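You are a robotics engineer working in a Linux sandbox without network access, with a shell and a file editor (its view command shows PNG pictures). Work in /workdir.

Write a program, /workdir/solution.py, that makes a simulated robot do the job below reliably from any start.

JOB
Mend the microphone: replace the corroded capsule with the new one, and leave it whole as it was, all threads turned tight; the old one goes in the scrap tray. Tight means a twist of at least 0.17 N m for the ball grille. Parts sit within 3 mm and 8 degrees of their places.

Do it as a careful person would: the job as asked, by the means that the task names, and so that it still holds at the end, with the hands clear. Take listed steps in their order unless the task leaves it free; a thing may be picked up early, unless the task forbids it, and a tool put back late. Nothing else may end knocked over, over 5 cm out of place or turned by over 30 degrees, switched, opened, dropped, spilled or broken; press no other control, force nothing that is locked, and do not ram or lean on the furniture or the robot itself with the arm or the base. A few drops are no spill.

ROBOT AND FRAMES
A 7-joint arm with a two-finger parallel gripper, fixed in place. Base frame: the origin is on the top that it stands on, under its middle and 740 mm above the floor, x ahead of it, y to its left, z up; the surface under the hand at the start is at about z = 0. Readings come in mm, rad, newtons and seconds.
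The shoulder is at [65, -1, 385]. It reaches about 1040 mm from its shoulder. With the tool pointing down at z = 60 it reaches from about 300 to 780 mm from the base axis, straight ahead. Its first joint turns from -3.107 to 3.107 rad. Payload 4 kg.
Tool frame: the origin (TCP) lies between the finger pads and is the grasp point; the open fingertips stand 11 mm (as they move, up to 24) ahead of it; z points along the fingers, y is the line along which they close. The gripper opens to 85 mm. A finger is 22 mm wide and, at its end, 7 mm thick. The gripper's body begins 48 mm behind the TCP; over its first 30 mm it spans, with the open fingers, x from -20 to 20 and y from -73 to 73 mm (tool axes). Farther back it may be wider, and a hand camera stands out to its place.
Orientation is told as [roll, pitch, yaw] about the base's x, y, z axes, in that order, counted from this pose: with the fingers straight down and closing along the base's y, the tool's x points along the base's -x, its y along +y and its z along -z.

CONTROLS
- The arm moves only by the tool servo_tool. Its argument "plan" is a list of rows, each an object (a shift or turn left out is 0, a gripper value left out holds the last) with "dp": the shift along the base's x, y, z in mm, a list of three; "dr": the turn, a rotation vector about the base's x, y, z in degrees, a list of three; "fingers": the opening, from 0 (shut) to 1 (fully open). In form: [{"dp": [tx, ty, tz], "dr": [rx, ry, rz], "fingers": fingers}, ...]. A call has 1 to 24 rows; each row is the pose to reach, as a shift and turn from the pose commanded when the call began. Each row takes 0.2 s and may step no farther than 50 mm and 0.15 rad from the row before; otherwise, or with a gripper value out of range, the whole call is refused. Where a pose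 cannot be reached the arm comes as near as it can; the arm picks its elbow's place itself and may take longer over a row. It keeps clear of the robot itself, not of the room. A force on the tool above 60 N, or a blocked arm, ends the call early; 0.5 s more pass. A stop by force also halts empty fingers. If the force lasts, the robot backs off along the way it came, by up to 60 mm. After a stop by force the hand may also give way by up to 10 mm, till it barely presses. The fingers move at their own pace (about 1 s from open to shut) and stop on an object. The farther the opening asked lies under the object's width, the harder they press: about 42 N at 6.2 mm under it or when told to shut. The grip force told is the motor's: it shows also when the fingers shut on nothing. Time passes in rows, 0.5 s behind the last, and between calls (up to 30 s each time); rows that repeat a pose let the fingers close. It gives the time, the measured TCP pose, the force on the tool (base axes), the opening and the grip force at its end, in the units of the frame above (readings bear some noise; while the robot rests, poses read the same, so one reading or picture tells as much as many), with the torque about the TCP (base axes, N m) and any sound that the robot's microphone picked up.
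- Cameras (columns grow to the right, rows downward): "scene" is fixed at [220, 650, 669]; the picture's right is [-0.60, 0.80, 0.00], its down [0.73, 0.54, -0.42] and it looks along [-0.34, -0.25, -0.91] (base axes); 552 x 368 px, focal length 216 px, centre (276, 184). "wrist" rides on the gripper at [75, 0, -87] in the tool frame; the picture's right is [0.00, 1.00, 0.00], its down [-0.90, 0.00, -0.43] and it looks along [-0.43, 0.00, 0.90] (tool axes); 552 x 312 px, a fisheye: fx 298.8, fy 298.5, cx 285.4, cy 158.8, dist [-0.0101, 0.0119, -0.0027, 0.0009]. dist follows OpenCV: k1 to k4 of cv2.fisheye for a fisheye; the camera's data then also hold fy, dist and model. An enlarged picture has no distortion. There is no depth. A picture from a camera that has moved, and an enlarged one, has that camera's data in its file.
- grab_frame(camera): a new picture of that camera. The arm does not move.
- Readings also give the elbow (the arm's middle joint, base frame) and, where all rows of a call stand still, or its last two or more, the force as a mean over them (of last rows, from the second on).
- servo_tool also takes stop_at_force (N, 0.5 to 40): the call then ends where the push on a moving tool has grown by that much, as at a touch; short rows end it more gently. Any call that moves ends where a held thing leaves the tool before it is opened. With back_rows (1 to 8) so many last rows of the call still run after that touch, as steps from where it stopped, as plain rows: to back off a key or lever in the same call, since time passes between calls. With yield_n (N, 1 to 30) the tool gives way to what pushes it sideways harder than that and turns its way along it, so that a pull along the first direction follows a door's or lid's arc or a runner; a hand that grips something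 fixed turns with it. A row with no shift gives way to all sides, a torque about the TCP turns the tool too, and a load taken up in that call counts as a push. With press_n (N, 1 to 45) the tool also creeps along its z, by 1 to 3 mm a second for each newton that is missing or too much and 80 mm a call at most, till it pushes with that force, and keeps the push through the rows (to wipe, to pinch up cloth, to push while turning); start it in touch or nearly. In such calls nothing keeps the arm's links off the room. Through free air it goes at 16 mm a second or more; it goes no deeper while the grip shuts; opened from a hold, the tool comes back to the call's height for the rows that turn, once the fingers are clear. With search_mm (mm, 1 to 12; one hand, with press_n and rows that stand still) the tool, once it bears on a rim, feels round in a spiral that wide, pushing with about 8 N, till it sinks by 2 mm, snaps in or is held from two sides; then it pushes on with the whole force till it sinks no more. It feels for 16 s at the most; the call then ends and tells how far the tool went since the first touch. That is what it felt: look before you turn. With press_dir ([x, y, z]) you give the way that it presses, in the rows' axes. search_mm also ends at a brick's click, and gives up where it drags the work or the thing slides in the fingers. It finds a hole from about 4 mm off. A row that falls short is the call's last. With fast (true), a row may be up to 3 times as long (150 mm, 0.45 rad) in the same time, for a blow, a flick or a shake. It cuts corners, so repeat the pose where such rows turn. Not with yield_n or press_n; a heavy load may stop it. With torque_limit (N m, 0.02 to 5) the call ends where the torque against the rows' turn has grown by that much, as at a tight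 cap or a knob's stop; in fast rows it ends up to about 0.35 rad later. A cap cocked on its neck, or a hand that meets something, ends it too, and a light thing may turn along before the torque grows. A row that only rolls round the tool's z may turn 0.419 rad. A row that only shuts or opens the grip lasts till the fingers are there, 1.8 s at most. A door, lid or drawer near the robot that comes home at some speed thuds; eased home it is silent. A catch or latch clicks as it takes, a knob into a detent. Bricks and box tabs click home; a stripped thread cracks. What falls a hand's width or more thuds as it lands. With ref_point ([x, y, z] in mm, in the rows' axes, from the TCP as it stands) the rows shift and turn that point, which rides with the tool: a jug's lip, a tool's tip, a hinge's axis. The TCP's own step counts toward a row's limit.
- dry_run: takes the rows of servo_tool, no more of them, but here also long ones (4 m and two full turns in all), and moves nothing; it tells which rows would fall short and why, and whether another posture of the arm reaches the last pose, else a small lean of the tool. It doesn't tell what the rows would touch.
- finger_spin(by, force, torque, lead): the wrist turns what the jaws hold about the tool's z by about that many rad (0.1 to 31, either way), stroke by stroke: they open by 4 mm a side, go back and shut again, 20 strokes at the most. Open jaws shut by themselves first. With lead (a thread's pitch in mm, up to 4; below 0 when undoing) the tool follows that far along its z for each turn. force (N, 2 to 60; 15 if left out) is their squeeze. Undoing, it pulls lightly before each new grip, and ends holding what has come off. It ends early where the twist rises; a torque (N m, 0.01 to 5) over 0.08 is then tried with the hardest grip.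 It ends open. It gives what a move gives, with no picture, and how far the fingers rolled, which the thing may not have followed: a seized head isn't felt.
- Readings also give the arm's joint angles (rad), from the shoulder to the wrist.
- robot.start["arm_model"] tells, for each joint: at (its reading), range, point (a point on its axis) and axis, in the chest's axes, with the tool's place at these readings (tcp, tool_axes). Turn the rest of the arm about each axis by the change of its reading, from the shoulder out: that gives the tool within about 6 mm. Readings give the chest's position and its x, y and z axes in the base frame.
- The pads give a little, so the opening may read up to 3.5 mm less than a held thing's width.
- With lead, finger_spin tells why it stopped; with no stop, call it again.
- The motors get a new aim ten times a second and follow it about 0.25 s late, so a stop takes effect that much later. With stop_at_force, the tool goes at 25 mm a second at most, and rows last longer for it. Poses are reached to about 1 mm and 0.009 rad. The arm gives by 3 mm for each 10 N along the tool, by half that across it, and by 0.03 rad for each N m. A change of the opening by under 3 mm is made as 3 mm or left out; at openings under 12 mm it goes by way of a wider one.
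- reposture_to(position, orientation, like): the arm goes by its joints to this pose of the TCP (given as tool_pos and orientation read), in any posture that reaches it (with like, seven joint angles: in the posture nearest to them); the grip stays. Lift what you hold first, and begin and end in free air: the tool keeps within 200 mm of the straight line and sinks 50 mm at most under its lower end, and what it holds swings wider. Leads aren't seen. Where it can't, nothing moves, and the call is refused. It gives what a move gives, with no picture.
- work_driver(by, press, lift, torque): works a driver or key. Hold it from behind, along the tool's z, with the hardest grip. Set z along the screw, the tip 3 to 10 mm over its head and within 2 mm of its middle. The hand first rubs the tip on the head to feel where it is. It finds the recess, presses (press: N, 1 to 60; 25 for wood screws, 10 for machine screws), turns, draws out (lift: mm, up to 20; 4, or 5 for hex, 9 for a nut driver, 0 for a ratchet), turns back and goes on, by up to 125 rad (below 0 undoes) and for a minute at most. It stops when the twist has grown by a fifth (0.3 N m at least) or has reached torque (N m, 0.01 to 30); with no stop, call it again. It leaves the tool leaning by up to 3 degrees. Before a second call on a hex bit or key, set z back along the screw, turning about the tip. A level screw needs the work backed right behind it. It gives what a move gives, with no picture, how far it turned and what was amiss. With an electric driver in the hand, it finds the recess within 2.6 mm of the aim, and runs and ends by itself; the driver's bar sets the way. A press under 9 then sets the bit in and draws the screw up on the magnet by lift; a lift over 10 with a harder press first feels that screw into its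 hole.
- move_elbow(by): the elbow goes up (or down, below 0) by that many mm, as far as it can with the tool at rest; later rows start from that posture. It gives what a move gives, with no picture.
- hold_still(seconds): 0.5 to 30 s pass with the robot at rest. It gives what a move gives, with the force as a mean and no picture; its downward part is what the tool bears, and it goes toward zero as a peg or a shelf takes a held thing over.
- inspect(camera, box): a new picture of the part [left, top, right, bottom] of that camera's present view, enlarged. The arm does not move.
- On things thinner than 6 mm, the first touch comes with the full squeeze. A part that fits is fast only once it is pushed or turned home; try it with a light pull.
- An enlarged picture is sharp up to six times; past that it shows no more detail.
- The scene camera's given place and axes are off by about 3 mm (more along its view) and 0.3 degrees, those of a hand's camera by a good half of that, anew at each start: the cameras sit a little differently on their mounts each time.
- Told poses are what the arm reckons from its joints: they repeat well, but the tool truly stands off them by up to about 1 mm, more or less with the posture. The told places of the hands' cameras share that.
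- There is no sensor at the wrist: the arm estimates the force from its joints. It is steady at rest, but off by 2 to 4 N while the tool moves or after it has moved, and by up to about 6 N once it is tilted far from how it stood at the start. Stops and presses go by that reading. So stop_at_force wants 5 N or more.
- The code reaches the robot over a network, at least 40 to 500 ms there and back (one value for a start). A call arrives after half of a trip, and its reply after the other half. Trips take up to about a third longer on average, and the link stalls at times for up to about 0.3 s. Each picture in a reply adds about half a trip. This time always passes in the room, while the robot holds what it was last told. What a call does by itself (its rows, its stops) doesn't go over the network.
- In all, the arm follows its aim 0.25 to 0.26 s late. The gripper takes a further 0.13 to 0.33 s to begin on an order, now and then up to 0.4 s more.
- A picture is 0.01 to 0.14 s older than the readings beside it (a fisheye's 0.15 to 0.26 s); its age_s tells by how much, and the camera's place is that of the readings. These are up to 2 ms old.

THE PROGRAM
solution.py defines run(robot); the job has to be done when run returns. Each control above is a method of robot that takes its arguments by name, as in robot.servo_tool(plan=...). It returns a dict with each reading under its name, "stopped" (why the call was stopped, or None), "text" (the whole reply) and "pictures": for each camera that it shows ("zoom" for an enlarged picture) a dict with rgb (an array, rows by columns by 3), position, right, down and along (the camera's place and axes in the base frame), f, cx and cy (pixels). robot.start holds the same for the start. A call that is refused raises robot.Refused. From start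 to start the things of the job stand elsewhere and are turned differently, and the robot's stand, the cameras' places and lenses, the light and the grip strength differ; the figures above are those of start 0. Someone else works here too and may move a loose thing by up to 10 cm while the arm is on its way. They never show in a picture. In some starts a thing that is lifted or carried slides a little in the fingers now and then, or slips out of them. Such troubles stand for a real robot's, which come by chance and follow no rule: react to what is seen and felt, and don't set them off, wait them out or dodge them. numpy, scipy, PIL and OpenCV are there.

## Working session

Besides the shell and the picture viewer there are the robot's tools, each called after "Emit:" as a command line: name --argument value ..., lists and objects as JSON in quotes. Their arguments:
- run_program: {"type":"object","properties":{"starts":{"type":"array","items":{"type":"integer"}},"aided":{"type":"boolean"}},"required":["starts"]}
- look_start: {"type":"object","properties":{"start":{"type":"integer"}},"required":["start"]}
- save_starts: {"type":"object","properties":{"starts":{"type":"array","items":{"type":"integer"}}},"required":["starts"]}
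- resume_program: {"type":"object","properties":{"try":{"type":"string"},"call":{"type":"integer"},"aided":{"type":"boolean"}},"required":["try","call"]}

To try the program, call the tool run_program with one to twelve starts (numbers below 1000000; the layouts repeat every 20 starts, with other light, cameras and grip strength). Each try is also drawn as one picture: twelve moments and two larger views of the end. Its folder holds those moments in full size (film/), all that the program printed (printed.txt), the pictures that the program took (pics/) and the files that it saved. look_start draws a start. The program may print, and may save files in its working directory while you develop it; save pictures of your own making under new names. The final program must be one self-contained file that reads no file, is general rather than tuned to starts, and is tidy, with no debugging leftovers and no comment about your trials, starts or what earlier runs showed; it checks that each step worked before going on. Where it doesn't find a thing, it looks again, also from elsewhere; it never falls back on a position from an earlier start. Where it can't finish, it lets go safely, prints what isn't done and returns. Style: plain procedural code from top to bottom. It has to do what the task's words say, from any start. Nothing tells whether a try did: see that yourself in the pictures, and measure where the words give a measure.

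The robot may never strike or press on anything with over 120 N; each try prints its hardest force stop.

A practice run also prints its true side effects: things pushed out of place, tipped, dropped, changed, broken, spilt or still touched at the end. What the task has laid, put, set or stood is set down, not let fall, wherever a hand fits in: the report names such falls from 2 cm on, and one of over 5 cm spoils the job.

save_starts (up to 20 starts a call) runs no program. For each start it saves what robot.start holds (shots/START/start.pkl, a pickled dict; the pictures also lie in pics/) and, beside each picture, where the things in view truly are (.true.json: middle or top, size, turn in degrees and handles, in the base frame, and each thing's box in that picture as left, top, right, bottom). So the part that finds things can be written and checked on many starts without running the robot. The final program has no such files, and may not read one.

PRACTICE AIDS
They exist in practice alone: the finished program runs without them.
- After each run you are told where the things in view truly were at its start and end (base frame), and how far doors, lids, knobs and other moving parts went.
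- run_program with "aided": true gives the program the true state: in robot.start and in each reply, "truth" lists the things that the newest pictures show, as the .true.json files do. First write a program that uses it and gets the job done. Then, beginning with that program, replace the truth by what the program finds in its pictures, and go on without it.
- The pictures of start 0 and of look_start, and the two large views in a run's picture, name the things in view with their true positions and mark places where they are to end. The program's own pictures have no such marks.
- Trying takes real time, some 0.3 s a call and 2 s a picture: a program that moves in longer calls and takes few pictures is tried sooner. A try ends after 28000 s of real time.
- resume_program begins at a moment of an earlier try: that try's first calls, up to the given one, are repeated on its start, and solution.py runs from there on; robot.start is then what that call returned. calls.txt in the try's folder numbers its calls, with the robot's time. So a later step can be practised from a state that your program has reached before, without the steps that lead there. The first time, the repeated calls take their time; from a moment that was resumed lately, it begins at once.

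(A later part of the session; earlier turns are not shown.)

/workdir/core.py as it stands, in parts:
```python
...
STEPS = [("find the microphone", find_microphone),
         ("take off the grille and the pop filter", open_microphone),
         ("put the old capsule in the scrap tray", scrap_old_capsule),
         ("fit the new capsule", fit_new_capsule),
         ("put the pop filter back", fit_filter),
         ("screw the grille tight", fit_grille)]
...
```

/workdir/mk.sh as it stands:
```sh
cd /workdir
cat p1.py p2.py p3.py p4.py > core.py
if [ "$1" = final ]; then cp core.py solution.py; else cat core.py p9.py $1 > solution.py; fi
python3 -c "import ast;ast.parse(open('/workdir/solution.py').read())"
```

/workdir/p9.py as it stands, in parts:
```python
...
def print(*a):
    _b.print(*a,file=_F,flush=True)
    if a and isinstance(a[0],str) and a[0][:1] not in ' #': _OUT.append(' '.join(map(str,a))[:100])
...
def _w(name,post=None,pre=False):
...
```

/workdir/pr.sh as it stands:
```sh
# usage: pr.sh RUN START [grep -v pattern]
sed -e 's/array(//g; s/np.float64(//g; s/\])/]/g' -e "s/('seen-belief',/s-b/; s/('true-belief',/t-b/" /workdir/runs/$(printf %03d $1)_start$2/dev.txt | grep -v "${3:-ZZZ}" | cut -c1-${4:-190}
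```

```bash
cd /workdir; sh mk.sh final; python3 /tmp/lint.py; wc -l solution.py; awk 'length>120' solution.py | head; grep -n "print(\|open(\|pickle\|truth" solution.py; cp solution.py old/final_c.py; cat verify.py
```

```text
unused top ['run']
Counter({'tcp': 48, 'mic': 45, 'held': 37, 'axes': 31, 'reading': 27, 'stack': 22, 'places': 20, 'lost': 17, 'tray': 14, 'cells': 8, 'bare': 8, 'heard': 7, 'wall': 7, 'robot': 6, 'shunned': 6, 'lens': 6, 'pictures': 5, 'once_clear': 5, 'vacated': 4, 'sightings': 4, 'snapped': 4, 'camera_error': 3, 'plate': 3, 'searches': 3, 'scrapped': 3, 'loosened': 2})
1758 solution.py
    "grille": SimpleNamespace(width=52.0, squeeze=85.0, point=0.0, ahead=2.0, rests=(0, 77, 90, 107, 122, 145, 164, 180)),
1666:    print(f"The grille holds a twist of {twist:.2f} N m.")
1745:            print(f"Setback: {setback}.")
1749:            print(f"Stopped: {reason}.")
1756:            print(f"The hand did not withdraw: {reason}.")
1758:    print(f"Not done: {'; '.join(left)}." if left else "The microphone is mended.")
import sys,os; sys.path.insert(0,'/workdir')
from off import *
MIC={0:(100,570),1:(580,0),2:(509,226),3:(100,570),4:(150,570),5:(150,520),6:(200,570),7:(200,570),8:(150,570),9:(100,570),10:(200,520),11:(368,297),12:(580,200),13:(150,570),14:(403,332),15:(580,200),16:(50,570),17:(150,470),18:(200,570),19:(100,520)}
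rows=[]
for d in sorted(glob.glob('/workdir/runs/%03d_*'%int(sys.argv[1])),key=lambda s:int(s.split('start')[1])):
    st=int(d.split('start')[1]); mic=np.array([*MIC[st%20],0.])
    fs=sorted(glob.glob(d+'/pics/*_zoom.png'),key=lambda f:-int(os.path.basename(f).split('_')[0])); tiles=[]; out=[]
    for name in('grille','filter','new capsule'):
        for i,f in enumerate(fs):
            j=json.load(open(f[:-4]+'.json')); seat=mic+m.UP*m.SEATS[name]; v=seat-np.array(j['position'])
            if not 140<np.linalg.norm(v)<200: continue
            p=pic(f); r=m.recognise(name,p,[(m.level_grid(seat,4.,2.),m.UP)],(3,3,4,2,2,.05))
            if r and r.share>(.95 if name=='filter' else .8) and (name=='grille' or np.linalg.norm((r.middle-seat-ref)[:2])<3) and np.linalg.norm(v)>150:
                if name=='grille': ref=r.middle-seat
                r.middle=r.middle-ref
                out.append('%s %s tilt %.1f'%(name,(r.middle-seat).round(1),m.tilt_of(r.axis))); im=cv2.imread(f); tiles.append(cv2.resize(im,(150,150),interpolation=cv2.INTER_AREA)); fs=fs[i+1:]; break
        else: out.append(name+' ???'); tiles.append(np.zeros((150,150,3),np.uint8))
    print(st,' | '.join(out))
    e=cv2.imread(d+'/film.png')[600:]; e=cv2.resize(e[:,640:],(240,150),interpolation=cv2.INTER_AREA); f=cv2.resize(cv2.imread(sorted(glob.glob(d+'/film/*.png'))[-1]),(240,150),interpolation=cv2.INTER_AREA)
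    row=np.hstack(tiles[::-1]+[f]); cv2.putText(row,str(st),(2,14),0,0.5,(0,255,255)); rows.append(row)
if len(rows)%2: rows.append(np.zeros_like(rows[0]))
cv2.imwrite('/tmp/v.png',np.vstack([np.hstack(rows[i:i+2]) for i in range(0,len(rows),2)]))
```

Emit:
run_program --starts '[2000,2001,2002,2003,2004,2005,2006,2007,2008,2009,2010,2011]'

```text
start 2000: the program ran to its end; ended at 580 s after 280 calls; force stops 0; side effects: none; picture: runs/056_start2000/film.png
truly, at the start (base frame, mm): new capsule middle [223.0, 393.0, 12.0], turned -44.0 degrees; ball grille middle [100.0, 570.0, 145.0], turned -90.0 degrees; scrap tray top [191.0, 823.0, 4.0], turned -87.0 degrees
truly, at the end (base frame, mm): ball grille middle [100.0, 570.0, 145.0], turned 63.0 degrees; corroded capsule middle [189.0, 795.0, 16.0], turned 170.0 degrees; scrap tray top [191.0, 823.0, 4.0], turned -87.0 degrees; scrap tray middle [191.0, 823.0, 11.0], turned -87.0 degrees; leaflet middle [428.0, 701.0, 133.0], turned -94.0 degrees
The grille holds a twist of 0.63 N m.
The microphone is mended.

start 2001: the program ran to its end; ended at 911 s after 573 calls; force stops 0; side effects: none; picture: runs/056_start2001/film.png
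truly, at the start (base frame, mm): new capsule middle [698.0, 198.0, 12.0], turned 115.0 degrees; ball grille middle [580.0, 0.0, 145.0], turned 0.0 degrees; scrap tray top [487.0, 170.0, 4.0], turned -155.0 degrees; scrap tray middle [487.0, 170.0, 11.0], turned -155.0 degrees; leaflet middle [598.0, 353.0, 133.0], turned -1.0 degrees
truly, at the end (base frame, mm): ball grille middle [580.0, 0.0, 145.0], turned 150.0 degrees; corroded capsule middle [487.0, 170.0, 23.0], turned 23.0 degrees; scrap tray top [487.0, 170.0, 4.0], turned -155.0 degrees; scrap tray middle [487.0, 170.0, 11.0], turned -155.0 degrees; leaflet middle [598.0, 353.0, 133.0], turned -1.0 degrees
Setback: the new capsule did not snap in.
Setback: the new capsule did not snap in.
Setback: the new capsule did not snap in.
Setback: the filter is no longer in the fingers.
The grille holds a twist of 0.48 N m.
The microphone is mended.

start 2002: the program ran to its end; ended at 582 s after 264 calls; force stops 0; side effects: none; picture: runs/056_start2002/film.png
truly, at the start (base frame, mm): new capsule middle [478.0, 108.0, 12.0], turned -50.0 degrees; ball grille middle [509.0, 226.0, 145.0], turned -135.0 degrees; scrap tray top [661.0, 244.0, 4.0], turned -54.0 degrees
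truly, at the end (base frame, mm): ball grille middle [509.0, 226.0, 145.0], turned 11.0 degrees; corroded capsule middle [660.0, 243.0, 23.0], turned -144.0 degrees; scrap tray top [662.0, 244.0, 4.0], turned -54.0 degrees; scrap tray middle [662.0, 244.0, 11.0], turned -54.0 degrees; leaflet middle [732.0, 11.0, 133.0], turned -145.0 degrees
The grille holds a twist of 0.56 N m.
The microphone is mended.

start 2003: the program ran to its end; ended at 573 s after 277 calls; force stops 0; side effects: none; picture: runs/056_start2003/film.png
truly, at the start (base frame, mm): new capsule middle [208.0, 463.0, 12.0], turned 63.0 degrees; ball grille middle [100.0, 570.0, 145.0], turned -90.0 degrees; scrap tray top [231.0, 577.0, 4.0], turned -22.0 degrees; scrap tray middle [231.0, 577.0, 11.0], turned -22.0 degrees
truly, at the end (base frame, mm): ball grille middle [100.0, 570.0, 145.0], turned 65.0 degrees; corroded capsule middle [230.0, 576.0, 23.0], turned -98.0 degrees; scrap tray top [231.0, 578.0, 4.0], turned -22.0 degrees; scrap tray middle [231.0, 578.0, 11.0], turned -22.0 degrees; leaflet middle [438.0, 649.0, 133.0], turned -87.0 degrees
The grille holds a twist of 0.58 N m.
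The microphone is mended.

start 2004: the program ran to its end; ended at 658 s after 331 calls; force stops 0; side effects: none; picture: runs/056_start2004/film.png
truly, at the start (base frame, mm): new capsule middle [263.0, 434.0, 12.0], turned 91.0 degrees; ball grille middle [150.0, 570.0, 145.0], turned -90.0 degrees; scrap tray top [242.0, 732.0, 4.0], turned -77.0 degrees
truly, at the end (base frame, mm): ball grille middle [150.0, 570.0, 145.0], turned 65.0 degrees; corroded capsule middle [244.0, 737.0, 23.0], turned -94.0 degrees; scrap tray top [243.0, 733.0, 4.0], turned -77.0 degrees; scrap tray middle [243.0, 733.0, 11.0], turned -77.0 degrees; leaflet middle [513.0, 469.0, 133.0], turned -104.0 degrees
Setback: the filter is no longer in the fingers.
Setback: the new capsule is no longer in the fingers.
The grille holds a twist of 0.53 N m.
The microphone is mended.

start 2005: the program ran to its end; ended at 604 s after 283 calls; force stops 0; side effects: none; picture: runs/056_start2005/film.png
truly, at the start (base frame, mm): new capsule middle [227.0, 508.0, 12.0], turned -158.0 degrees; ball grille middle [150.0, 520.0, 145.0], turned -90.0 degrees; scrap tray top [211.0, 665.0, 4.0], turned -102.0 degrees
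truly, at the end (base frame, mm): ball grille middle [150.0, 520.0, 145.0], turned 20.0 degrees; corroded capsule middle [210.0, 663.0, 23.0], turned -93.0 degrees; scrap tray top [211.0, 665.0, 4.0], turned -102.0 degrees; scrap tray middle [211.0, 665.0, 11.0], turned -102.0 degrees; leaflet middle [467.0, 402.0, 133.0], turned -106.0 degrees
The grille holds a twist of 0.48 N m.
The microphone is mended.

start 2006: the program ran to its end; ended at 587 s after 276 calls; force stops 0; side effects: none; picture: runs/056_start2006/film.png
truly, at the start (base frame, mm): new capsule middle [56.0, 493.0, 12.0], turned 16.0 degrees; ball grille middle [200.0, 570.0, 145.0], turned -90.0 degrees; scrap tray top [306.0, 437.0, 4.0], turned 150.0 degrees
truly, at the end (base frame, mm): ball grille middle [200.0, 570.0, 145.0], turned 60.0 degrees; corroded capsule middle [304.0, 433.0, 23.0], turned -107.0 degrees; scrap tray top [307.0, 437.0, 4.0], turned 150.0 degrees; scrap tray middle [307.0, 437.0, 11.0], turned 150.0 degrees; leaflet middle [568.0, 504.0, 133.0], turned -87.0 degrees
The grille holds a twist of 0.61 N m.
The microphone is mended.

start 2007: the program ran to its end; ended at 936 s after 507 calls; force stops 0; side effects: none; picture: runs/056_start2007/film.png
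truly, at the start (base frame, mm): new capsule middle [126.0, 548.0, 12.0], turned 10.0 degrees; ball grille middle [200.0, 570.0, 145.0], turned -90.0 degrees; scrap tray top [253.0, 424.0, 4.0], turned 43.0 degrees
truly, at the end (base frame, mm): ball grille middle [200.0, 570.0, 145.0], turned 60.0 degrees; corroded capsule middle [253.0, 426.0, 23.0], turned -103.0 degrees; scrap tray top [253.0, 425.0, 4.0], turned 43.0 degrees; scrap tray middle [253.0, 425.0, 11.0], turned 43.0 degrees; leaflet middle [537.0, 502.0, 133.0], turned -87.0 degrees
Setback: the capsule does not come out.
Setback: the capsule does not come out.
Setback: the capsule does not come out.
Setback: the capsule does not come out.
Setback: the capsule does not come out.
Setback: the new capsule is no longer in the fingers.
The grille holds a twist of 0.78 N m.
The microphone is mended.

start 2008: the program ran to its end; ended at 530 s after 249 calls; force stops 0; side effects: none; picture: runs/056_start2008/film.png
truly, at the start (base frame, mm): new capsule middle [317.0, 497.0, 12.0], turned 92.0 degrees; ball grille middle [150.0, 570.0, 145.0], turned -90.0 degrees; scrap tray top [254.0, 655.0, 4.0], turned 1.0 degrees
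truly, at the end (base frame, mm): ball grille middle [150.0, 570.0, 145.0], turned 65.0 degrees; corroded capsule middle [255.0, 655.0, 23.0], turned -98.0 degrees; scrap tray top [255.0, 655.0, 4.0], turned 1.0 degrees; scrap tray middle [255.0, 655.0, 11.0], turned 1.0 degrees
The grille holds a twist of 0.52 N m.
The microphone is mended.

start 2009: the program ran to its end; ended at 617 s after 296 calls; force stops 0; side effects: none; picture: runs/056_start2009/film.png
truly, at the start (base frame, mm): new capsule middle [191.0, 659.0, 12.0], turned -7.0 degrees; ball grille middle [100.0, 570.0, 145.0], turned -90.0 degrees; scrap tray top [126.0, 826.0, 4.0], turned -122.0 degrees
truly, at the end (base frame, mm): ball grille middle [100.0, 570.0, 145.0], turned 65.0 degrees; corroded capsule middle [117.0, 797.0, 16.0], turned -9.0 degrees; scrap tray top [126.0, 826.0, 4.0], turned -122.0 degrees; scrap tray middle [126.0, 826.0, 11.0], turned -122.0 degrees
Setback: the filter is no longer in the fingers.
The grille holds a twist of 0.55 N m.
The microphone is mended.

start 2010: the program ran to its end; ended at 604 s after 284 calls; force stops 0; side effects: none; picture: runs/056_start2010/film.png
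truly, at the start (base frame, mm): new capsule middle [319.0, 539.0, 12.0], turned 160.0 degrees; ball grille middle [200.0, 520.0, 145.0], turned -90.0 degrees; scrap tray top [388.0, 719.0, 4.0], turned -113.0 degrees
truly, at the end (base frame, mm): ball grille middle [200.0, 520.0, 145.0], turned 59.0 degrees; corroded capsule middle [379.0, 694.0, 16.0], turned -20.0 degrees; scrap tray top [388.0, 719.0, 4.0], turned -113.0 degrees; scrap tray middle [388.0, 719.0, 11.0], turned -113.0 degrees
The grille holds a twist of 0.57 N m.
The microphone is mended.

start 2011: the program ran to its end; ended at 2050 s after 1248 calls; force stops 0; side effects: none; picture: runs/056_start2011/film.png
truly, at the start (base frame, mm): new capsule middle [487.0, -47.0, 12.0], turned 83.0 degrees; ball grille middle [368.0, 297.0, 145.0], turned -135.0 degrees; scrap tray top [462.0, 175.0, 4.0], turned -134.0 degrees; scrap tray middle [462.0, 175.0, 11.0], turned -134.0 degrees
truly, at the end (base frame, mm): ball grille middle [368.0, 297.0, 145.0], turned 136.0 degrees; corroded capsule middle [454.0, 171.0, 23.0], turned -156.0 degrees; scrap tray top [462.0, 175.0, 4.0], turned -134.0 degrees; scrap tray middle [462.0, 175.0, 11.0], turned -134.0 degrees
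Setback: the new capsule did not snap in.
Setback: the new capsule did not snap in.
Setback: the new capsule did not snap in.
Setback: the new capsule did not snap in.
Setback: the new capsule did not snap in.
Setback: the new capsule did not snap in.
Setback: the new capsule did not snap in.
Setback: the new capsule did not snap in.
Setback: the filter does not sit right.
Setback: the filter does not sit right.
Setback: the grille did not screw home.
The grille holds a twist of 0.54 N m.
The microphone is mended.
```

```bash
cd /workdir; python3 verify.py 56; head -c 1500 runs/056_start2007/calls.txt
```

```text
2000 grille [0. 0. 0.] tilt 0.6 | filter [0.1 1.3 0.6] tilt 0.1 | new capsule [0.2 0.4 0.1] tilt 0.3
2001 grille [0. 0. 0.] tilt 0.6 | filter [ 0.1 -0.6  0.7] tilt 0.0 | new capsule [ 0.9 -0.3  0.8] tilt 0.1
2002 grille [0. 0. 0.] tilt 0.4 | filter [1.  0.5 0.4] tilt 0.3 | new capsule [ 0.8  0.2 -0. ] tilt 0.5
2003 grille [0. 0. 0.] tilt 0.6 | filter [0.4 1.  0.9] tilt 0.2 | new capsule [0.5 0.8 0.5] tilt 0.3
2004 grille [0. 0. 0.] tilt 0.6 | filter [1.2 0.7 1. ] tilt 0.2 | new capsule [0.6 0.8 0.5] tilt 0.3
2005 grille [0. 0. 0.] tilt 0.9 | filter [0.7 0.7 0.9] tilt 0.4 | new capsule [0.4 0.2 0.3] tilt 0.5
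2006 grille [0. 0. 0.] tilt 0.9 | filter [1.  0.5 0.9] tilt 0.2 | new capsule [0.5 0.6 0.4] tilt 0.4
2007 grille [0. 0. 0.] tilt 0.5 | filter [-0.3  1.   1.3] tilt 0.3 | new capsule [0.6 0.4 0.8] tilt 0.4
2008 grille [0. 0. 0.] tilt 0.7 | filter [0.2 1.  0.8] tilt 0.4 | new capsule [-0.1  0.7  0.2] tilt 0.5
2009 grille [0. 0. 0.] tilt 0.5 | filter [-0.2  1.3  1.2] tilt 0.3 | new capsule [-0.8  0.7  0.3] tilt 0.5
2010 grille [0. 0. 0.] tilt 0.7 | filter [-0.3  0.4  0.6] tilt 0.3 | new capsule [0.3 0.8 0.7] tilt 0.4
2011 grille [0. 0. 0.] tilt 0.8 | filter [ 0.5 -0.5  0.5] tilt 0.4 | new capsule [0.6 0.2 0.1] tilt 0.3
1 1.4 s reposture_to
2 4.7 s servo_tool
3 6.3 s servo_tool
4 6.5 s inspect
5 8.0 s servo_tool
6 8.2 s grab_frame
7 11.7 s servo_tool
8 11.9 s grab_frame
9 15.3 s servo_tool
10 15.5 s grab_frame
11 19.0 s servo_tool
12 19.1 s grab_frame
13 21.0 s servo_tool
14 21.2 s inspect
15 24.6 s servo_tool
16 24.8 s inspect
17 28.3 s servo_tool
18 28.5 s inspect
19 32.2 s servo_tool
20 32.4 s inspect
21 42.0 s servo_tool
22 43.2 s servo_tool
23 47.5 s servo_tool
24 48.6 s move_elbow
25 48.8 s inspect
26 50.5 s servo_tool
27 51.6 s servo_tool
28 52.7 s servo_tool
29 53.8 s servo_tool
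30 56.0 s servo_tool
31 58.4 s servo_tool
32 132.2 s finger_spin
33 170.6 s finger_spin
34 172.7 s servo_tool
35 172.9 s inspect
36 173.5 s dry_run
37 174.6 s servo_tool
38 180.1 s servo_tool
39 181.4 s servo_tool
40 183.3 s servo_tool
41 183.4 s grab_frame
42 185.0 s servo_tool
43 185.1 s inspect
44 186.5 s servo_tool
45 188.1 s servo_tool
46 189.6 s servo_tool
47 191.1 s servo_tool
48 192.3 s servo_tool
49 194.5 s servo_tool
50 196.2 s servo_tool
51 196.4 s inspect
52 197.8 s servo_tool
53 198.9 s servo_tool
54 201.2 s servo_tool
55 203.2 s servo_tool
56 204.9 s servo_tool
57 205.1 s inspect
58 205.8 s dry_run
59 206.9 s servo_tool
60 208.8 s servo_tool
61 210.7 s servo_tool
62 210.9 s grab_frame
63 212.4 s servo_tool
64 212.6 s inspect
65 213.8 s servo_tool
66 215.4 s servo_tool
67 216.9 s servo_tool
68 218.6 s servo_tool
69 219.9 s servo_tool
70 221.9 s servo_tool
71 223.8 s servo_tool
72 224.0 s inspect
```

View /tmp/v.png

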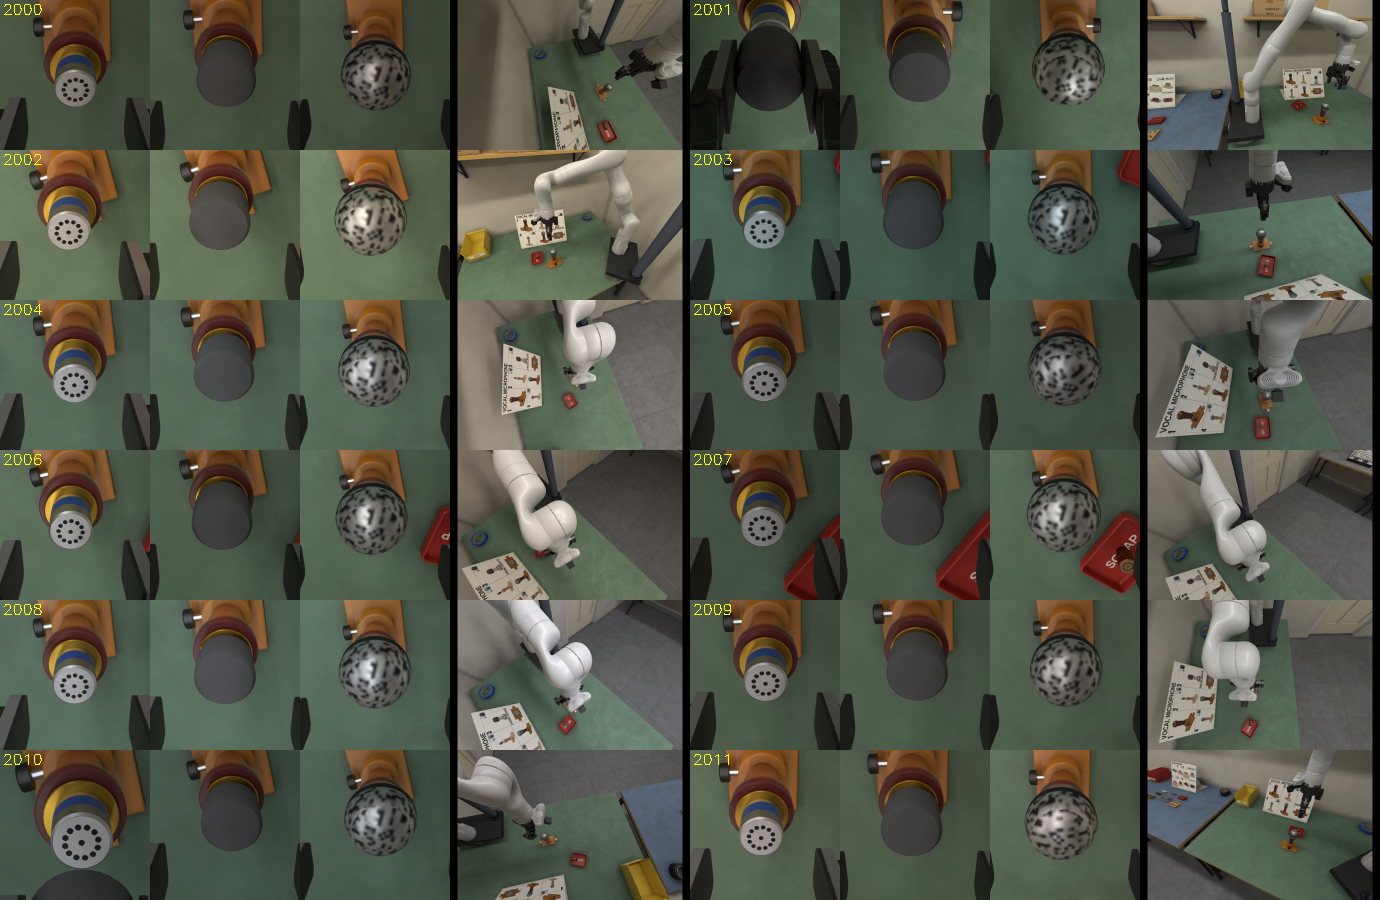

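```bash
cd /workdir; cat > t4.py <<'E'

# force log
ATTEMPTS=3
_w('thrust',lambda r,job,d,*a:print('      thrust',d,(job.tcp-job.mic).round(1),r['force'],r['wrist_torque'],r['gripper_width'],r['grip_force'],r.get('heard',''),r['stopped'] or '',np.array(r['joint angles']).round(2).tolist() if abs(d)>3 else ''))
STEPS[:]=STEPS[:4]
E
sh mk.sh t4.py
```

```text
(no output)
```

Emit:
run_program --starts '[2001,2007,2011]' --aided true

```text
start 2001: the program ran to its end; ended at 347 s after 197 calls; force stops 0; side effects: none; picture: runs/057_start2001/film.png
truly, at the start (base frame, mm): new capsule middle [698.0, 198.0, 12.0], turned 115.0 degrees; ball grille middle [580.0, 0.0, 145.0], turned 0.0 degrees; scrap tray top [487.0, 170.0, 4.0], turned -155.0 degrees; scrap tray middle [487.0, 170.0, 11.0], turned -155.0 degrees; leaflet middle [598.0, 353.0, 133.0], turned -1.0 degrees
truly, at the end (base frame, mm): pop filter middle [573.0, -124.0, 12.0], turned -14.0 degrees; new capsule middle [580.0, 0.0, 131.0], turned -72.0 degrees; ball grille middle [634.0, 114.0, 27.0], turned -168.0 degrees; corroded capsule middle [484.0, 169.0, 23.0], turned 19.0 degrees; scrap tray top [487.0, 170.0, 4.0], turned -155.0 degrees; scrap tray middle [487.0, 170.0, 11.0], turned -155.0 degrees; leaflet middle [598.0, 353.0, 133.0], turned -1.0 degrees
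The microphone is mended. | cpu 16

start 2007: the program ran to its end; ended at 373 s after 181 calls; force stops 0; side effects: none; picture: runs/057_start2007/film.png
truly, at the start (base frame, mm): new capsule middle [126.0, 548.0, 12.0], turned 10.0 degrees; ball grille middle [200.0, 570.0, 145.0], turned -90.0 degrees; scrap tray top [253.0, 424.0, 4.0], turned 43.0 degrees
truly, at the end (base frame, mm): pop filter middle [29.0, 610.0, 12.0], turned -73.0 degrees; new capsule middle [126.0, 548.0, 12.0], turned 10.0 degrees; ball grille middle [330.0, 550.0, 27.0], turned 79.0 degrees; corroded capsule middle [200.0, 570.0, 131.0], turned -91.0 degrees; scrap tray top [253.0, 424.0, 4.0], turned 43.0 degrees; scrap tray middle [253.0, 424.0, 11.0], turned 43.0 degrees; leaflet middle [537.0, 502.0, 133.0], turned -87.0 degrees
Setback: the capsule does not come out. | Setback: the capsule does not come out. | Setback: the capsule does not come out. | Not done: put the old capsule in the scrap tray; fit the new capsule. | cpu 10

start 2011: the program ran to its end; ended at 717 s after 470 calls; force stops 0; side effects: none; picture: runs/057_start2011/film.png
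truly, at the start (base frame, mm): new capsule middle [487.0, -47.0, 12.0], turned 83.0 degrees; ball grille middle [368.0, 297.0, 145.0], turned -135.0 degrees; scrap tray top [462.0, 175.0, 4.0], turned -134.0 degrees; scrap tray middle [462.0, 175.0, 11.0], turned -134.0 degrees
truly, at the end (base frame, mm): pop filter middle [347.0, 440.0, 12.0], turned -122.0 degrees; new capsule middle [452.0, 442.0, 19.0], turned -134.0 degrees; ball grille middle [512.0, 321.0, 27.0], turned 39.0 degrees; corroded capsule middle [496.0, 184.0, 16.0], turned -64.0 degrees; scrap tray top [463.0, 175.0, 4.0], turned -133.0 degrees; scrap tray middle [463.0, 175.0, 11.0], turned -133.0 degrees
Setback: the new capsule did not snap in. | Setback: the new capsule did not snap in. | Setback: the new capsule did not snap in. | Not done: fit the new capsule. | cpu 38
```

```bash
cd /workdir; echo == 2007; sh pr.sh 57 2007 "room#" 220| grep -A45 "top#.*old capsule" | head -80
```

```text
== 2007
   top#74 old capsule [199.4 571.  131.7] tilt 0.5 sh 0.98 | true ([200.0, 570.0, 131.0], 0)
      thrust 2.5 [  0.5   0.1 151.3] [3.1, 0.6, -7.0] [-0.03, 0.16, -0.01] 23.5 48.7   
      thrust 2.5 [  0.5   0.1 151.3] [3.4, 1.9, -10.2] [0.04, 0.16, -0.02] 23.5 49.3   
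      thrust 2.5 [  0.5   0.1 151.3] [3.5, 0.6, -17.0] [0.08, 0.15, 0.0] 23.5 49.0   
      thrust 2.5 [  0.5   0.1 151.3] [3.7, 1.7, -20.1] [0.13, 0.16, -0.01] 23.5 48.9   
      thrust 2.5 [  0.5   0.2 151.3] [4.2, 3.9, -23.9] [0.16, 0.13, 0.0] 23.5 48.6   
      thrust 2.5 [  0.5   0.2 151.3] [3.7, 3.9, -23.9] [0.19, 0.11, 0.01] 23.5 48.5   
      thrust 2.5 [  0.5   0.2 151.3] [4.4, 6.1, -24.8] [0.26, 0.1, 0.02] 23.5 48.8   
      thrust 2.5 [  0.5   0.3 151.3] [4.8, 7.6, -25.4] [0.28, 0.08, 0.02] 23.5 49.1   
      thrust 2.5 [  0.5   0.4 151.3] [5.0, 6.6, -25.1] [0.22, 0.08, 0.02] 23.5 48.5   
      thrust 2.5 [  0.6   0.4 151.3] [5.6, 8.5, -25.7] [0.27, 0.06, 0.02] 23.5 48.5   
      thrust 2.5 [  0.6   0.4 151.3] [6.1, 9.6, -26.3] [0.31, 0.06, 0.02] 23.5 48.7   
      thrust 2.5 [  0.6   0.5 151.3] [5.7, 10.3, -26.4] [0.31, 0.04, 0.02] 23.5 48.6   
      thrust 2.5 [  0.6   0.5 151.3] [6.3, 11.7, -27.0] [0.33, 0.07, 0.01] 23.5 48.4   
   #94 t245 servo_tool stopped in row 2: the arm was blocked; the commanded pose is now the measured one |   [200.0, 571.6, 151.4] [2.1, -0.6, -0.6] 23.5
      thrust 2.5 [  0.6   0.6 151.4] [2.1, -0.6, -0.6] [-0.06, 0.19, -0.01] 23.5 48.2  stopped in row 2: the arm was blocked; the commanded pose is now the measured one 
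      thrust -35.0 [  1.    1.5 146.7] [0.5, -11.4, 44.0] [-0.19, 0.46, 0.16] 23.5 49.2   [1.23, 0.94, -0.21, 1.26, 0.2, 0.97, -0.13]
Setback: the capsule does not come out.
#96 t248 withdraw [] q [ 1.2  0.9 -0.2  1.3  0.2  1.  -0.1]
#99 t253 take_stock [] q [ 1.2  0.7 -0.2  1.   0.2  1.4 -0.1]
   top#102 old capsule [199.6 570.5 131.9] tilt 0.8 sh 0.99 | true ([200.0, 570.0, 131.0], 0)
#102 t256 survey [] q [ 1.2  0.8 -0.2  1.2  0.2  1.2 -0.1]
   tray [252.2 424.1   0. ]
#111 t272 take_off [] q [ 1.   0.8 -0.8  1.   0.5  1.5  2. ]
   top#115 old capsule [199.3 570.7 131.6] tilt 0.4 sh 0.97 | true ([200.0, 570.0, 131.0], 0)
      thrust 2.5 [  0.5   0.  151. ] [0.3, -2.5, -3.4] [0.14, 0.07, -0.13] 23.5 48.8   
      thrust 2.5 [  0.5   0.  151. ] [0.5, -2.4, -9.3] [0.13, 0.09, -0.13] 23.5 48.3   
      thrust 2.5 [  0.5   0.  151. ] [1.0, -1.3, -15.2] [0.18, 0.07, -0.13] 23.5 48.7   
      thrust 2.5 [  0.5   0.  151. ] [1.2, -3.2, -17.5] [0.22, 0.07, -0.12] 23.5 48.8   
      thrust 2.5 [  0.5   0.1 151. ] [2.0, -1.3, -19.2] [0.27, 0.06, -0.12] 23.5 48.5   
      thrust 2.5 [  0.6   0.1 151. ] [2.4, 0.2, -19.7] [0.29, 0.04, -0.11] 23.5 48.8   
      thrust 2.5 [  0.6   0.2 151. ] [2.3, 1.3, -20.0] [0.31, 0.03, -0.11] 23.5 49.7   
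      thrust 2.5 [  0.6   0.2 151. ] [2.6, 2.7, -20.6] [0.35, 0.01, -0.1] 23.5 48.8   
      thrust 2.5 [  0.6   0.2 151. ] [3.3, 4.8, -21.4] [0.41, 0.0, -0.09] 23.5 49.0   
      thrust 2.5 [  0.6   0.3 151. ] [3.5, 3.5, -21.0] [0.38, 0.0, -0.09] 23.5 48.7   
      thrust 2.5 [  0.6   0.3 151. ] [4.0, 5.4, -21.7] [0.43, -0.01, -0.08] 23.5 49.2   
      thrust 2.5 [  0.6   0.4 151. ] [4.5, 6.8, -22.1] [0.46, -0.02, -0.08] 23.5 48.3   
      thrust 2.5 [  0.7   0.4 151.1] [4.1, 7.3, -22.4] [0.48, -0.04, -0.09] 23.5 48.8   
   #135 t304 servo_tool stopped in row 2: the arm was blocked; the commanded pose is now the measured one |   [200.0, 571.2, 151.1] [0.7, -4.3, 1.7] 23.5
      thrust 2.5 [  0.7   0.5 151.1] [0.7, -4.3, 1.7] [-0.02, 0.18, -0.15] 23.5 48.8  stopped in row 2: the arm was blocked; the commanded pose is now the measured one 
      thrust -35.0 [  0.8   1.8 146.8] [-0.5, -13.1, 40.5] [-0.33, 0.32, 0.01] 23.5 49.3   [1.22, 0.94, -0.22, 1.26, 0.21, 0.97, -0.14]
Setback: the capsule does not come out.
#137 t308 withdraw [] q [ 1.2  0.9 -0.2  1.3  0.2  1.  -0.1]
#140 t312 take_stock [] q [ 1.2  0.7 -0.2  1.   0.2  1.4 -0.1]
   top#143 old capsule [199.6 570.6 132.2] tilt 0.6 sh 0.98 | true ([200.0, 570.0, 131.0], 0)
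#143 t315 survey [] q [ 1.2  0.8 -0.2  1.2  0.2  1.2 -0.1]
   tray [252.2 424.1   0. ]
#152 t332 take_off [] q [ 1.   0.8 -0.8  1.   0.5  1.5  2. ]
   top#156 old capsule [199.5 570.8 132.1] tilt 0.4 sh 0.98 | true ([200.0, 570.0, 131.0], 0)
      thrust 2.5 [  0.5  -0.1 152.1] [1.8, -0.6, -2.9] [0.15, 0.02, -0.01] 23.5 48.9   
      thrust 2.5 [  0.5   0.  152.1] [1.1, -1.9, -6.9] [0.17, 0.01, -0.04] 23.5 48.8   
      thrust 2.5 [  0.5   0.  152.1] [1.1, -1.6, -14.2] [0.17, -0.01, -0.03] 23.5 49.2   
      thrust 2.5 [  0.5   0.  152.1] [1.4, -0.7, -17.5] [0.17, -0.02, -0.03] 23.5 48.7   
      thrust 2.5 [  0.5   0.1 152.1] [1.5, -1.8, -19.3] [0.26, -0.03, -0.03] 23.5 48.4   
      thrust 2.5 [  0.5   0.1 152.1] [2.0, -0.4, -20.0] [0.29, -0.04, -0.01] 23.5 48.7   
      thrust 2.5 [  0.6   0.2 152.1] [1.9, 0.9, -20.4] [0.29, -0.08, -0.01] 23.5 48.8   
      thrust 2.5 [  0.6   0.2 152.1] [2.3, 2.3, -21.0] [0.32, -0.09, -0.02] 23.5 48.5   
      thrust 2.5 [  0.6   0.2 152.1] [2.9, 4.3, -21.7] [0.37, -0.11, -0.01] 23.5 48.9   
      thrust 2.5 [  0.6   0.3 152.2] [3.2, 3.6, -21.3] [0.37, -0.16, 0.03] 23.5 48.7   
      thrust 2.5 [  0.6   0.4 152.2] [3.6, 4.9, -22.1] [0.41, -0.16, 0.03] 23.5 48.8   
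      thrust 2.5 [  0.6   0.4 152.2] [3.9, 6.2, -22.6] [0.43, -0.2, 0.03] 23.5 49.1   
      thrust 2.5 [  0.5   0.6 152.1] [3.4, 6.8, -22.7] [0.44, -0.21, 0.04] 23.5 48.7   
   #176 t365 servo_tool stopped in row 2: the arm was blocked; the commanded pose is now the measured one |   [200.0, 571.4, 152.1] [-0.2, -4.9, 1.6] 23.5
      thrust 2.5 [  0.5   0.6 152.1] [-0.2, -4.9, 1.6] [0.11, -0.03, -0.03] 23.5 48.5  stopped in row 2: the arm was blocked; the commanded pose is now the measured one 
      thrust -35.0 [  0.8   2.  147.3] [-0.2, -11.5, 37.7] [-0.11, 0.1, -0.11] 23.5 48.9   [1.22, 0.94, -0.22, 1.26, 0.22, 0.97, -0.14]
Setback: the capsule does not come out.
#178 t368 withdraw [] q [ 1.2  0.9 -0.2  1.3  0.2  1.  -0.1]
Not done: put the old capsule in the scrap tray; fit the new capsule.
cpu 10
```

```bash
cd /workdir; echo == 2011; sh pr.sh 57 2011 "room#" 220| grep -A200 "bring_over" | head -130; echo == 2001;  sh pr.sh 57 2001 "room#" 220| grep "thrust\|sink\|press_c"
```

```text
== 2011
#173 t337 bring_over [] q [ 0.8  1.1 -0.1  1.2  0.1  0.8 -0.1]
   held#176 new capsule w 23.7 s-b [ 0.1, -0.3, -0.2], 'turn 0.0') t-b [-1.1, -0.7,  1.7], 'tilt', 0, 1)
   seated#177 socket [369.  297.1 124. ] tilt 0.0 sh 0.94 | true None
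   held#180 new capsule w 23.7 s-b [ 0.1, -0.3, -0.2], 'turn 0.0') t-b [-0.9, -0.4,  1.6], 'tilt', 0, 1)
   held#186 new capsule w 23.7 s-b [ 0.1, -0.3, -0.3], 'turn 0.0') t-b [-1.6, -0.3,  1.6], 'tilt', 0, 1)
   sink over 2.6 [368.5 296.  150.6] [-0.1, -0.7, 1.4]
   top#191 new capsule [369.4 297.3 134.5] tilt 0.3 sh 0.98 | true ([368.0, 297.0, 132.0], 0)
#191 t355 press_capsule [] q [ 0.7  0.6 -0.1  1.9  0.1  0.7 -0.1]
      thrust -2.5 [  0.3   0.5 175.1] [-1.6, -1.5, 6.9] [0.2, -0.18, 0.01] 0.0 27.8   
      thrust -2.5 [  0.2   0.8 175. ] [-1.6, -2.4, 10.8] [0.16, -0.17, 0.01] 0.0 28.1   
      thrust -2.5 [  0.1   0.8 174.9] [-1.8, -2.3, 14.7] [0.15, -0.15, 0.01] 0.0 28.1   
   #203 t368 servo_tool  | snap  [368.8, 297.6, 174.1] [-1.6, -2.1, 19.3] 0.0
      thrust -2.5 [ -0.2   0.5 174.1] [-1.6, -2.1, 19.3] [0.13, 0.12, 0.06] 0.0 27.3 snap  
      thrust 10.0 [ -0.4   0.4 174.9] [-0.1, -1.4, 0.4] [0.3, -0.03, 0.08] 0.0 30.4   [0.67, 0.6, -0.13, 1.88, 0.12, 0.66, -0.11]
   top#209 new capsule [369.5 297.8 133.1] tilt 0.3 sh 0.94 | true ([368.0, 297.0, 131.0], 0)
#209 t374 take_off [] q [ 0.7  0.6 -0.1  1.9  0.1  0.7 -0.1]
   top#212 new capsule [369.3 297.6 132.9] tilt 0.3 sh 0.95 | true ([368.0, 297.0, 131.0], 0)
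      thrust 2.5 [ -0.2   1.  152.6] [-0.8, 1.2, -3.6] [0.26, 0.04, 0.08] 23.7 37.7   
      thrust 2.5 [ -0.2   1.  152.6] [0.4, 2.5, -10.1] [0.3, -0.02, 0.08] 23.7 37.8   
      thrust 2.5 [ -0.1   1.  152.6] [0.7, 1.9, -13.9] [0.31, -0.06, 0.1] 23.7 38.1   
   #222 t389 servo_tool  | pop  [370.2, 298.6, 162.5] [-0.4, -1.2, -1.3] 23.7
      thrust 2.5 [  1.2   1.5 162.5] [-0.4, -1.2, -1.3] [0.26, 0.02, 0.01] 23.7 37.9 pop  
   held#228 new capsule w 23.7 s-b [-0.5, -0.5,  1. ], 'turn -0.0') t-b [-2.2, -1. ,  2.8], 'tilt', 1, 1)
Setback: the new capsule did not snap in.
#228 t394 withdraw [] q [ 0.7  0.6 -0.1  1.9  0.1  0.6 -0.1]
#229 t396 set_down [] q [ 0.7  0.5 -0.1  1.9  0.1  0.7 -0.1]
   spot [453. 441.   0.] 48 0 9.1
   held#235 new capsule w 23.7 s-b [-0.5, -0.5,  0.6], 'turn -1.8') t-b [-1.5, -0.8,  3.6], 'tilt', 0, 2)
#242 t412 take_stock [] q [ 0.8  0.7 -0.2  1.   0.1  1.4 -0.1]
#244 t415 survey [] q [ 0.7  0.5 -0.2  1.8  0.1  0.9 -0.1]
   tray [465.9 174.2   0. ]
#253 t431 pick_up ['new capsule'] q [ 0.3  0.5 -0.7  1.7  0.3  1.2  2. ]
   grip new capsule straight (78, 0, 41.8, 2.5, 1.1)) bearing 48
   rest#258 new capsule None | true ([487.0, 389.0, 12.0], 90)
#258 t439 survey [] q [ 0.7  1.  -0.2  1.3  0.2  0.8  0.4]
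   tray [464.7 174.    0. ]
   cand new capsule [([489.0, 387.0, 12.0], 120, 90), ([549.0, 322.0, 12.0], 180, 90), ([59.0, 177.0, 12.0], 180, 90)]
   grip new capsule turn (120, 45, 41.8, 2.5, 5.4)) bearing 42
   rest#274 new capsule [489.4 387.3  11.9] tilt 90.0 sh 0.75 | true ([487.0, 389.0, 12.0], 90)
   held#279 new capsule w 23.7 s-b [ 3.3, -0.6, -3.1], 'turn 3.9') t-b [ 2.1, -1.1, -2.4], 'tilt', 90, 90)
#280 t485 set_down [] q [ 1.   1.4 -0.2  0.9  0.9  1.4  0.7]
   spot [469. 442.   0.] -28 -41 8.3
   held#286 new capsule w 23.7 s-b [ 1.1, -0.5, -2.1], 'turn -0.0') t-b [-1.9,  0.2,  0.4], 'tilt', 0, 4)
#290 t500 pick_up ['new capsule'] q [ 1.4  1.2  0.4  1.3  0.5  0.8 -2. ]
   grip new capsule straight (377, 0, 41.8, 2.5, 1.1)) bearing 47
   rest#295 new capsule [468.5 444.1  18.5] tilt 0.0 sh 0.77 | true ([467.0, 444.0, 19.0], 0)
   held#302 new capsule w 23.7 s-b [ 1.2, -0.4, -2.4], 'turn 0.0') t-b [-0.5,  0.3, -0.6], 'tilt', 0, 0)
#303 t516 bring_over [] q [ 0.7  1.1 -0.3  1.2  0.3  0.9 -0.7]
   held#307 new capsule w 23.7 s-b [ 1.3, -0.4, -1.9], 'turn 0.0') t-b [-0. , -1.4,  0.6], 'tilt', 0, 0)
   seated#308 socket [369.  297.1 124. ] tilt 0.0 sh 0.94 | true None
   held#312 new capsule w 23.7 s-b [ 0.1, -0.4, -0.1], 'turn 0.0') t-b [-1.7, -1. ,  2.5], 'tilt', 0, 0)
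   held#319 new capsule w 23.7 s-b [ 0.2, -0.4, -0.3], 'turn 0.0') t-b [-1.4, -0.7,  1.3], 'tilt', 0, 0)
   sink over 12.3 [368.5 294.6 160.4] [-0.9, -0.9, 1.2]
   #320 t536 servo_tool stopped in row 3: it sank and bears again, or is held from two sides; the commanded pose i |   [368.5, 297.2, 150.8] [-1.8, -1.8, 1.7] 23.7
   held#322 new capsule w 23.7 s-b [ 0.1, -0.4, -0.2], 'turn -0.0') t-b [-1.7, -1.1,  1.7], 'tilt', 0, 0)
   sink over 2.7 [369.1 296.5 150.8] [-1.7, -2.2, 1.4]
   top#327 new capsule [369.8 297.9 134.3] tilt 0.4 sh 0.96 | true ([368.0, 297.0, 132.0], 0)
#327 t543 press_capsule [] q [ 0.6  0.6 -0.3  1.9  0.2  0.7 -0.2]
      thrust -2.5 [ -0.    0.1 175.1] [-1.5, -0.3, 6.5] [0.08, 0.01, 0.04] 0.0 27.5   
      thrust -2.5 [ -0.2   0.3 175.1] [-1.2, -1.2, 10.3] [0.06, 0.01, 0.05] 0.0 27.3   
      thrust -2.5 [ -0.3   0.3 175. ] [-1.3, -1.1, 14.0] [0.05, 0.02, 0.05] 0.0 27.5   
   #336 t553 servo_tool  | snap  [368.3, 296.7, 174.2] [-2.0, -1.1, 19.0] 0.0
      thrust -2.5 [ -0.7  -0.4 174.2] [-2.0, -1.1, 19.0] [0.0, 0.08, 0.1] 0.0 28.0 snap  
      thrust 10.0 [ -0.8  -0.3 174.9] [-0.4, -0.2, 0.6] [0.08, 0.03, -0.01] 0.0 28.3   [0.6, 0.62, -0.24, 1.88, 0.22, 0.68, -0.2]
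   top#342 new capsule [369.6 297.7 133.2] tilt 0.4 sh 0.95 | true ([368.0, 297.0, 131.0], 0)
#342 t559 take_off [] q [ 0.6  0.6 -0.3  1.9  0.2  0.7 -0.2]
   top#345 new capsule [369.3 297.9 133.2] tilt 0.3 sh 0.97 | true ([368.0, 297.0, 131.0], 0)
      thrust 2.5 [ -1.1   0.2 153.5] [-0.2, 1.2, -2.9] [0.19, 0.1, 0.11] 23.7 38.1   
      thrust 2.5 [ -1.1   0.2 153.5] [1.1, 2.6, -9.3] [0.22, 0.09, 0.14] 23.7 37.8   
      thrust 2.5 [ -1.    0.3 153.5] [1.4, 2.0, -13.1] [0.25, 0.05, 0.14] 23.7 37.2   
   #355 t574 servo_tool  | pop  [369.8, 297.9, 163.0] [-2.9, -0.6, -0.6] 23.7
      thrust 2.5 [  0.8   0.8 163. ] [-2.9, -0.6, -0.6] [0.23, -0.12, -0.11] 23.7 37.8 pop  
   held#361 new capsule w 23.7 s-b [-0.3, -0.5,  1.1], 'turn -2.6') t-b [-2.4, -1.3,  2.8], 'tilt', 1, 3)
Setback: the new capsule did not snap in.
#361 t579 withdraw [] q [ 0.6  0.6 -0.2  1.9  0.2  0.7 -0.2]
#362 t581 set_down [] q [ 0.6  0.6 -0.2  1.9  0.2  0.8 -0.2]
   spot [454. 442.   0.] 18 -1 9.5
   held#368 new capsule w 23.7 s-b [-0.4, -0.5,  1.3], 'turn -2.7') t-b [-2.7, -0.1,  3.7], 'tilt', 0, 2)
#375 t598 take_stock [] q [ 0.8  0.7 -0.1  1.   0.1  1.4 -0.6]
#377 t601 survey [] q [ 0.6  0.5 -0.2  1.8  0.1  0.9 -0.1]
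   tray [465.5 174.4   0. ]
#386 t617 pick_up ['new capsule'] q [ 0.2  0.5 -0.8  1.7  0.4  1.2  2. ]
   grip new capsule straight (108, 0, 41.8, 2.5, 1.4)) bearing 48
   rest#391 new capsule [452.8 441.8  18.5] tilt 0.0 sh 0.82 | true ([452.0, 441.0, 19.0], 0)
   held#398 new capsule w 23.7 s-b [ 1.7, -0.5, -1.7], 'turn 0.0') t-b [ 1.1, -1.2, -0.1], 'tilt', 0, 0)
#399 t635 bring_over [] q [ 0.7  1.1 -0.3  1.3  0.4  0.8  0.8]
   held#402 new capsule w 23.7 s-b [ 1.8, -0.5, -2. ], 'turn -0.0') t-b [ 0.5, -0.9, -0.3], 'tilt', 0, 0)
   seated#403 socket [368.8 297.2 124. ] tilt 0.0 sh 0.93 | true None
   held#406 new capsule w 23.7 s-b [ 1.8, -0.5, -2. ], 'turn 0.0') t-b [ 0.7, -1.1, -0.5], 'tilt', 0, 0)
   held#413 new capsule w 23.7 s-b [ 1.9, -0.5, -2.1], 'turn 0.0') t-b [ 0.2, -1.1, -0.5], 'tilt', 0, 0)
   sink over 10.5 [369.7 297.  160.3] [-0.1, -1.9, 1.6]
   #414 t654 servo_tool stopped in row 3: it sank and bears again, or is held from two sides; the commanded pose i |   [367.2, 297.4, 150.3] [0.9, -2.6, 1.4] 23.7
   held#416 new capsule w 23.7 s-b [ 1.9, -0.5, -2.3], 'turn 0.0') t-b [ 0.1, -0.3, -0.3], 'tilt', 0, 0)
   sink over 0.7 [368.2 296.8 150.5] [0.0, -3.6, 7.1]
   top#422 new capsule [369.2 298.2 134.4] tilt 0.3 sh 0.96 | true ([368.0, 297.0, 132.0], 0)
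#422 t661 press_capsule [] q [ 0.7  0.6 -0.1  1.9  0.1  0.7 -0.1]
      thrust -2.5 [  0.6   0.3 175.2] [-2.3, -2.8, 8.1] [0.39, -0.12, 0.13] 0.0 28.5   
      thrust -2.5 [  0.4   0.4 175.1] [-2.2, -3.6, 12.2] [0.33, -0.12, 0.13] 0.0 28.6   
      thrust -2.5 [  0.4   0.3 175. ] [-2.4, -3.5, 16.0] [0.31, -0.13, 0.12] 0.0 27.5   
   #434 t674 servo_tool  | snap  [368.9, 297.2, 174.0] [-2.9, -3.9, 19.7] 0.0
      thrust -2.5 [  0.1   0.  174. ] [-2.9, -3.9, 19.7] [0.19, -0.09, 0.11] 0.0 27.7 snap  
      thrust 10.0 [  0.2   1.1 174.8] [-1.4, -2.2, 1.1] [0.22, -0.24, 0.03] 0.0 28.0   [0.68, 0.6, -0.13, 1.88, 0.11, 0.66, -0.1]
   top#440 new capsule [369.4 297.6 133.3] tilt 0.3 sh 0.93 | true ([368.0, 297.0, 131.0], 0)
#440 t680 take_off [] q [ 0.7  0.6 -0.1  1.9  0.1  0.7 -0.1]
   top#443 new capsule [369.4 297.7 133.1] tilt 0.3 sh 0.94 | true ([368.0, 297.0, 131.0], 0)
      thrust 2.5 [ -0.4   0.8 152.5] [0.8, 0.4, -5.1] [0.21, -0.12, 0.16] 23.7 38.2   
      thrust 2.5 [ -0.3   0.8 152.5] [-2.1, -0.3, -13.4] [0.23, -0.09, 0.16] 23.7 37.8   
   #449 t691 servo_tool  | pop  [369.5, 299.0, 159.4] [1.1, -1.0, 0.5] 23.7
      thrust 2.5 [  0.7   1.8 159.4] [1.1, -1.0, 0.5] [0.36, -0.2, 0.0] 23.7 37.5 pop  
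   held#456 new capsule w 23.7 s-b [-0.4, -0.4,  1.4], 'turn -3.7') t-b [-2.3, -0.5,  3.9], 'tilt', 1, 2)
Setback: the new capsule did not snap in.
#456 t698 withdraw [] q [ 0.7  0.6 -0.1  1.9  0.1  0.6 -0.1]
#457 t701 set_down [] q [ 0.7  0.5 -0.1  1.9  0.1  0.7 -0.1]
   spot [454. 442.   0.] -12 -3 9.7
   held#463 new capsule w 23.7 s-b [-0.6, -0.4,  1.7], 'turn -0.0') t-b [-2.1, -0.5,  4.1], 'tilt', 0, 1)
Not done: fit the new capsule.
cpu 38
== 2001
      thrust 2.5 [ -0.3  -0.2 151.5] [-0.2, -0.7, -3.3] [0.07, 0.17, -0.08] 24.1 37.7   
      thrust 2.5 [ -0.3  -0.2 151.5] [0.1, -0.6, -11.9] [0.07, 0.16, -0.07] 24.1 37.9   
      thrust 2.5 [ -0.3  -0.2 151.4] [1.1, -0.5, -15.7] [0.1, 0.16, -0.04] 24.1 37.9   
      thrust 2.5 [ -0.2  -0.2 151.5] [0.3, -0.3, -20.4] [0.09, 0.1, -0.05] 24.1 37.9   
      thrust 2.5 [  1.5  -0.3 163.4] [0.1, -1.0, 0.2] [0.17, -0.07, 0.12] 24.1 37.3 pop  
   sink over 0.7 [581.7   1.4 151.5] [-0.4, 0.3, 2.2]
#178 t327 press_capsule [] q [-0.1  0.7 -0.1  1.5  0.1  0.9 -0.1]
      thrust -2.5 [  0.2  -0.1 174.6] [0.0, -0.9, 4.5] [0.01, 0.11, 0.04] 0.0 27.8   
      thrust -2.5 [  0.2  -0.1 174.6] [-0.7, -1.0, 7.9] [0.01, 0.16, 0.04] 0.0 27.8   
      thrust -2.5 [  0.    0.  174.5] [0.0, -1.2, 11.0] [0.03, 0.16, 0.05] 0.0 27.4   
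      thrust -2.5 [  0.2   0.1 174.4] [-1.5, -1.3, 16.2] [0.03, 0.25, 0.05] 0.0 28.2   
      thrust -2.5 [ -0.1   0.  174.3] [-1.3, -0.9, 20.3] [0.01, 0.2, 0.04] 0.0 27.8   
      thrust -2.5 [ -0.6  -0.3 173.1] [-1.6, 0.4, 24.2] [-0.06, 0.26, 0.06] 0.0 27.9 snap  
      thrust 15.0 [  0.7  -0.5 174.3] [0.3, 0.2, -0.5] [-0.13, 0.03, 0.02] 0.0 30.3   [-0.08, 0.76, -0.13, 1.54, 0.12, 0.84, -0.09]
```

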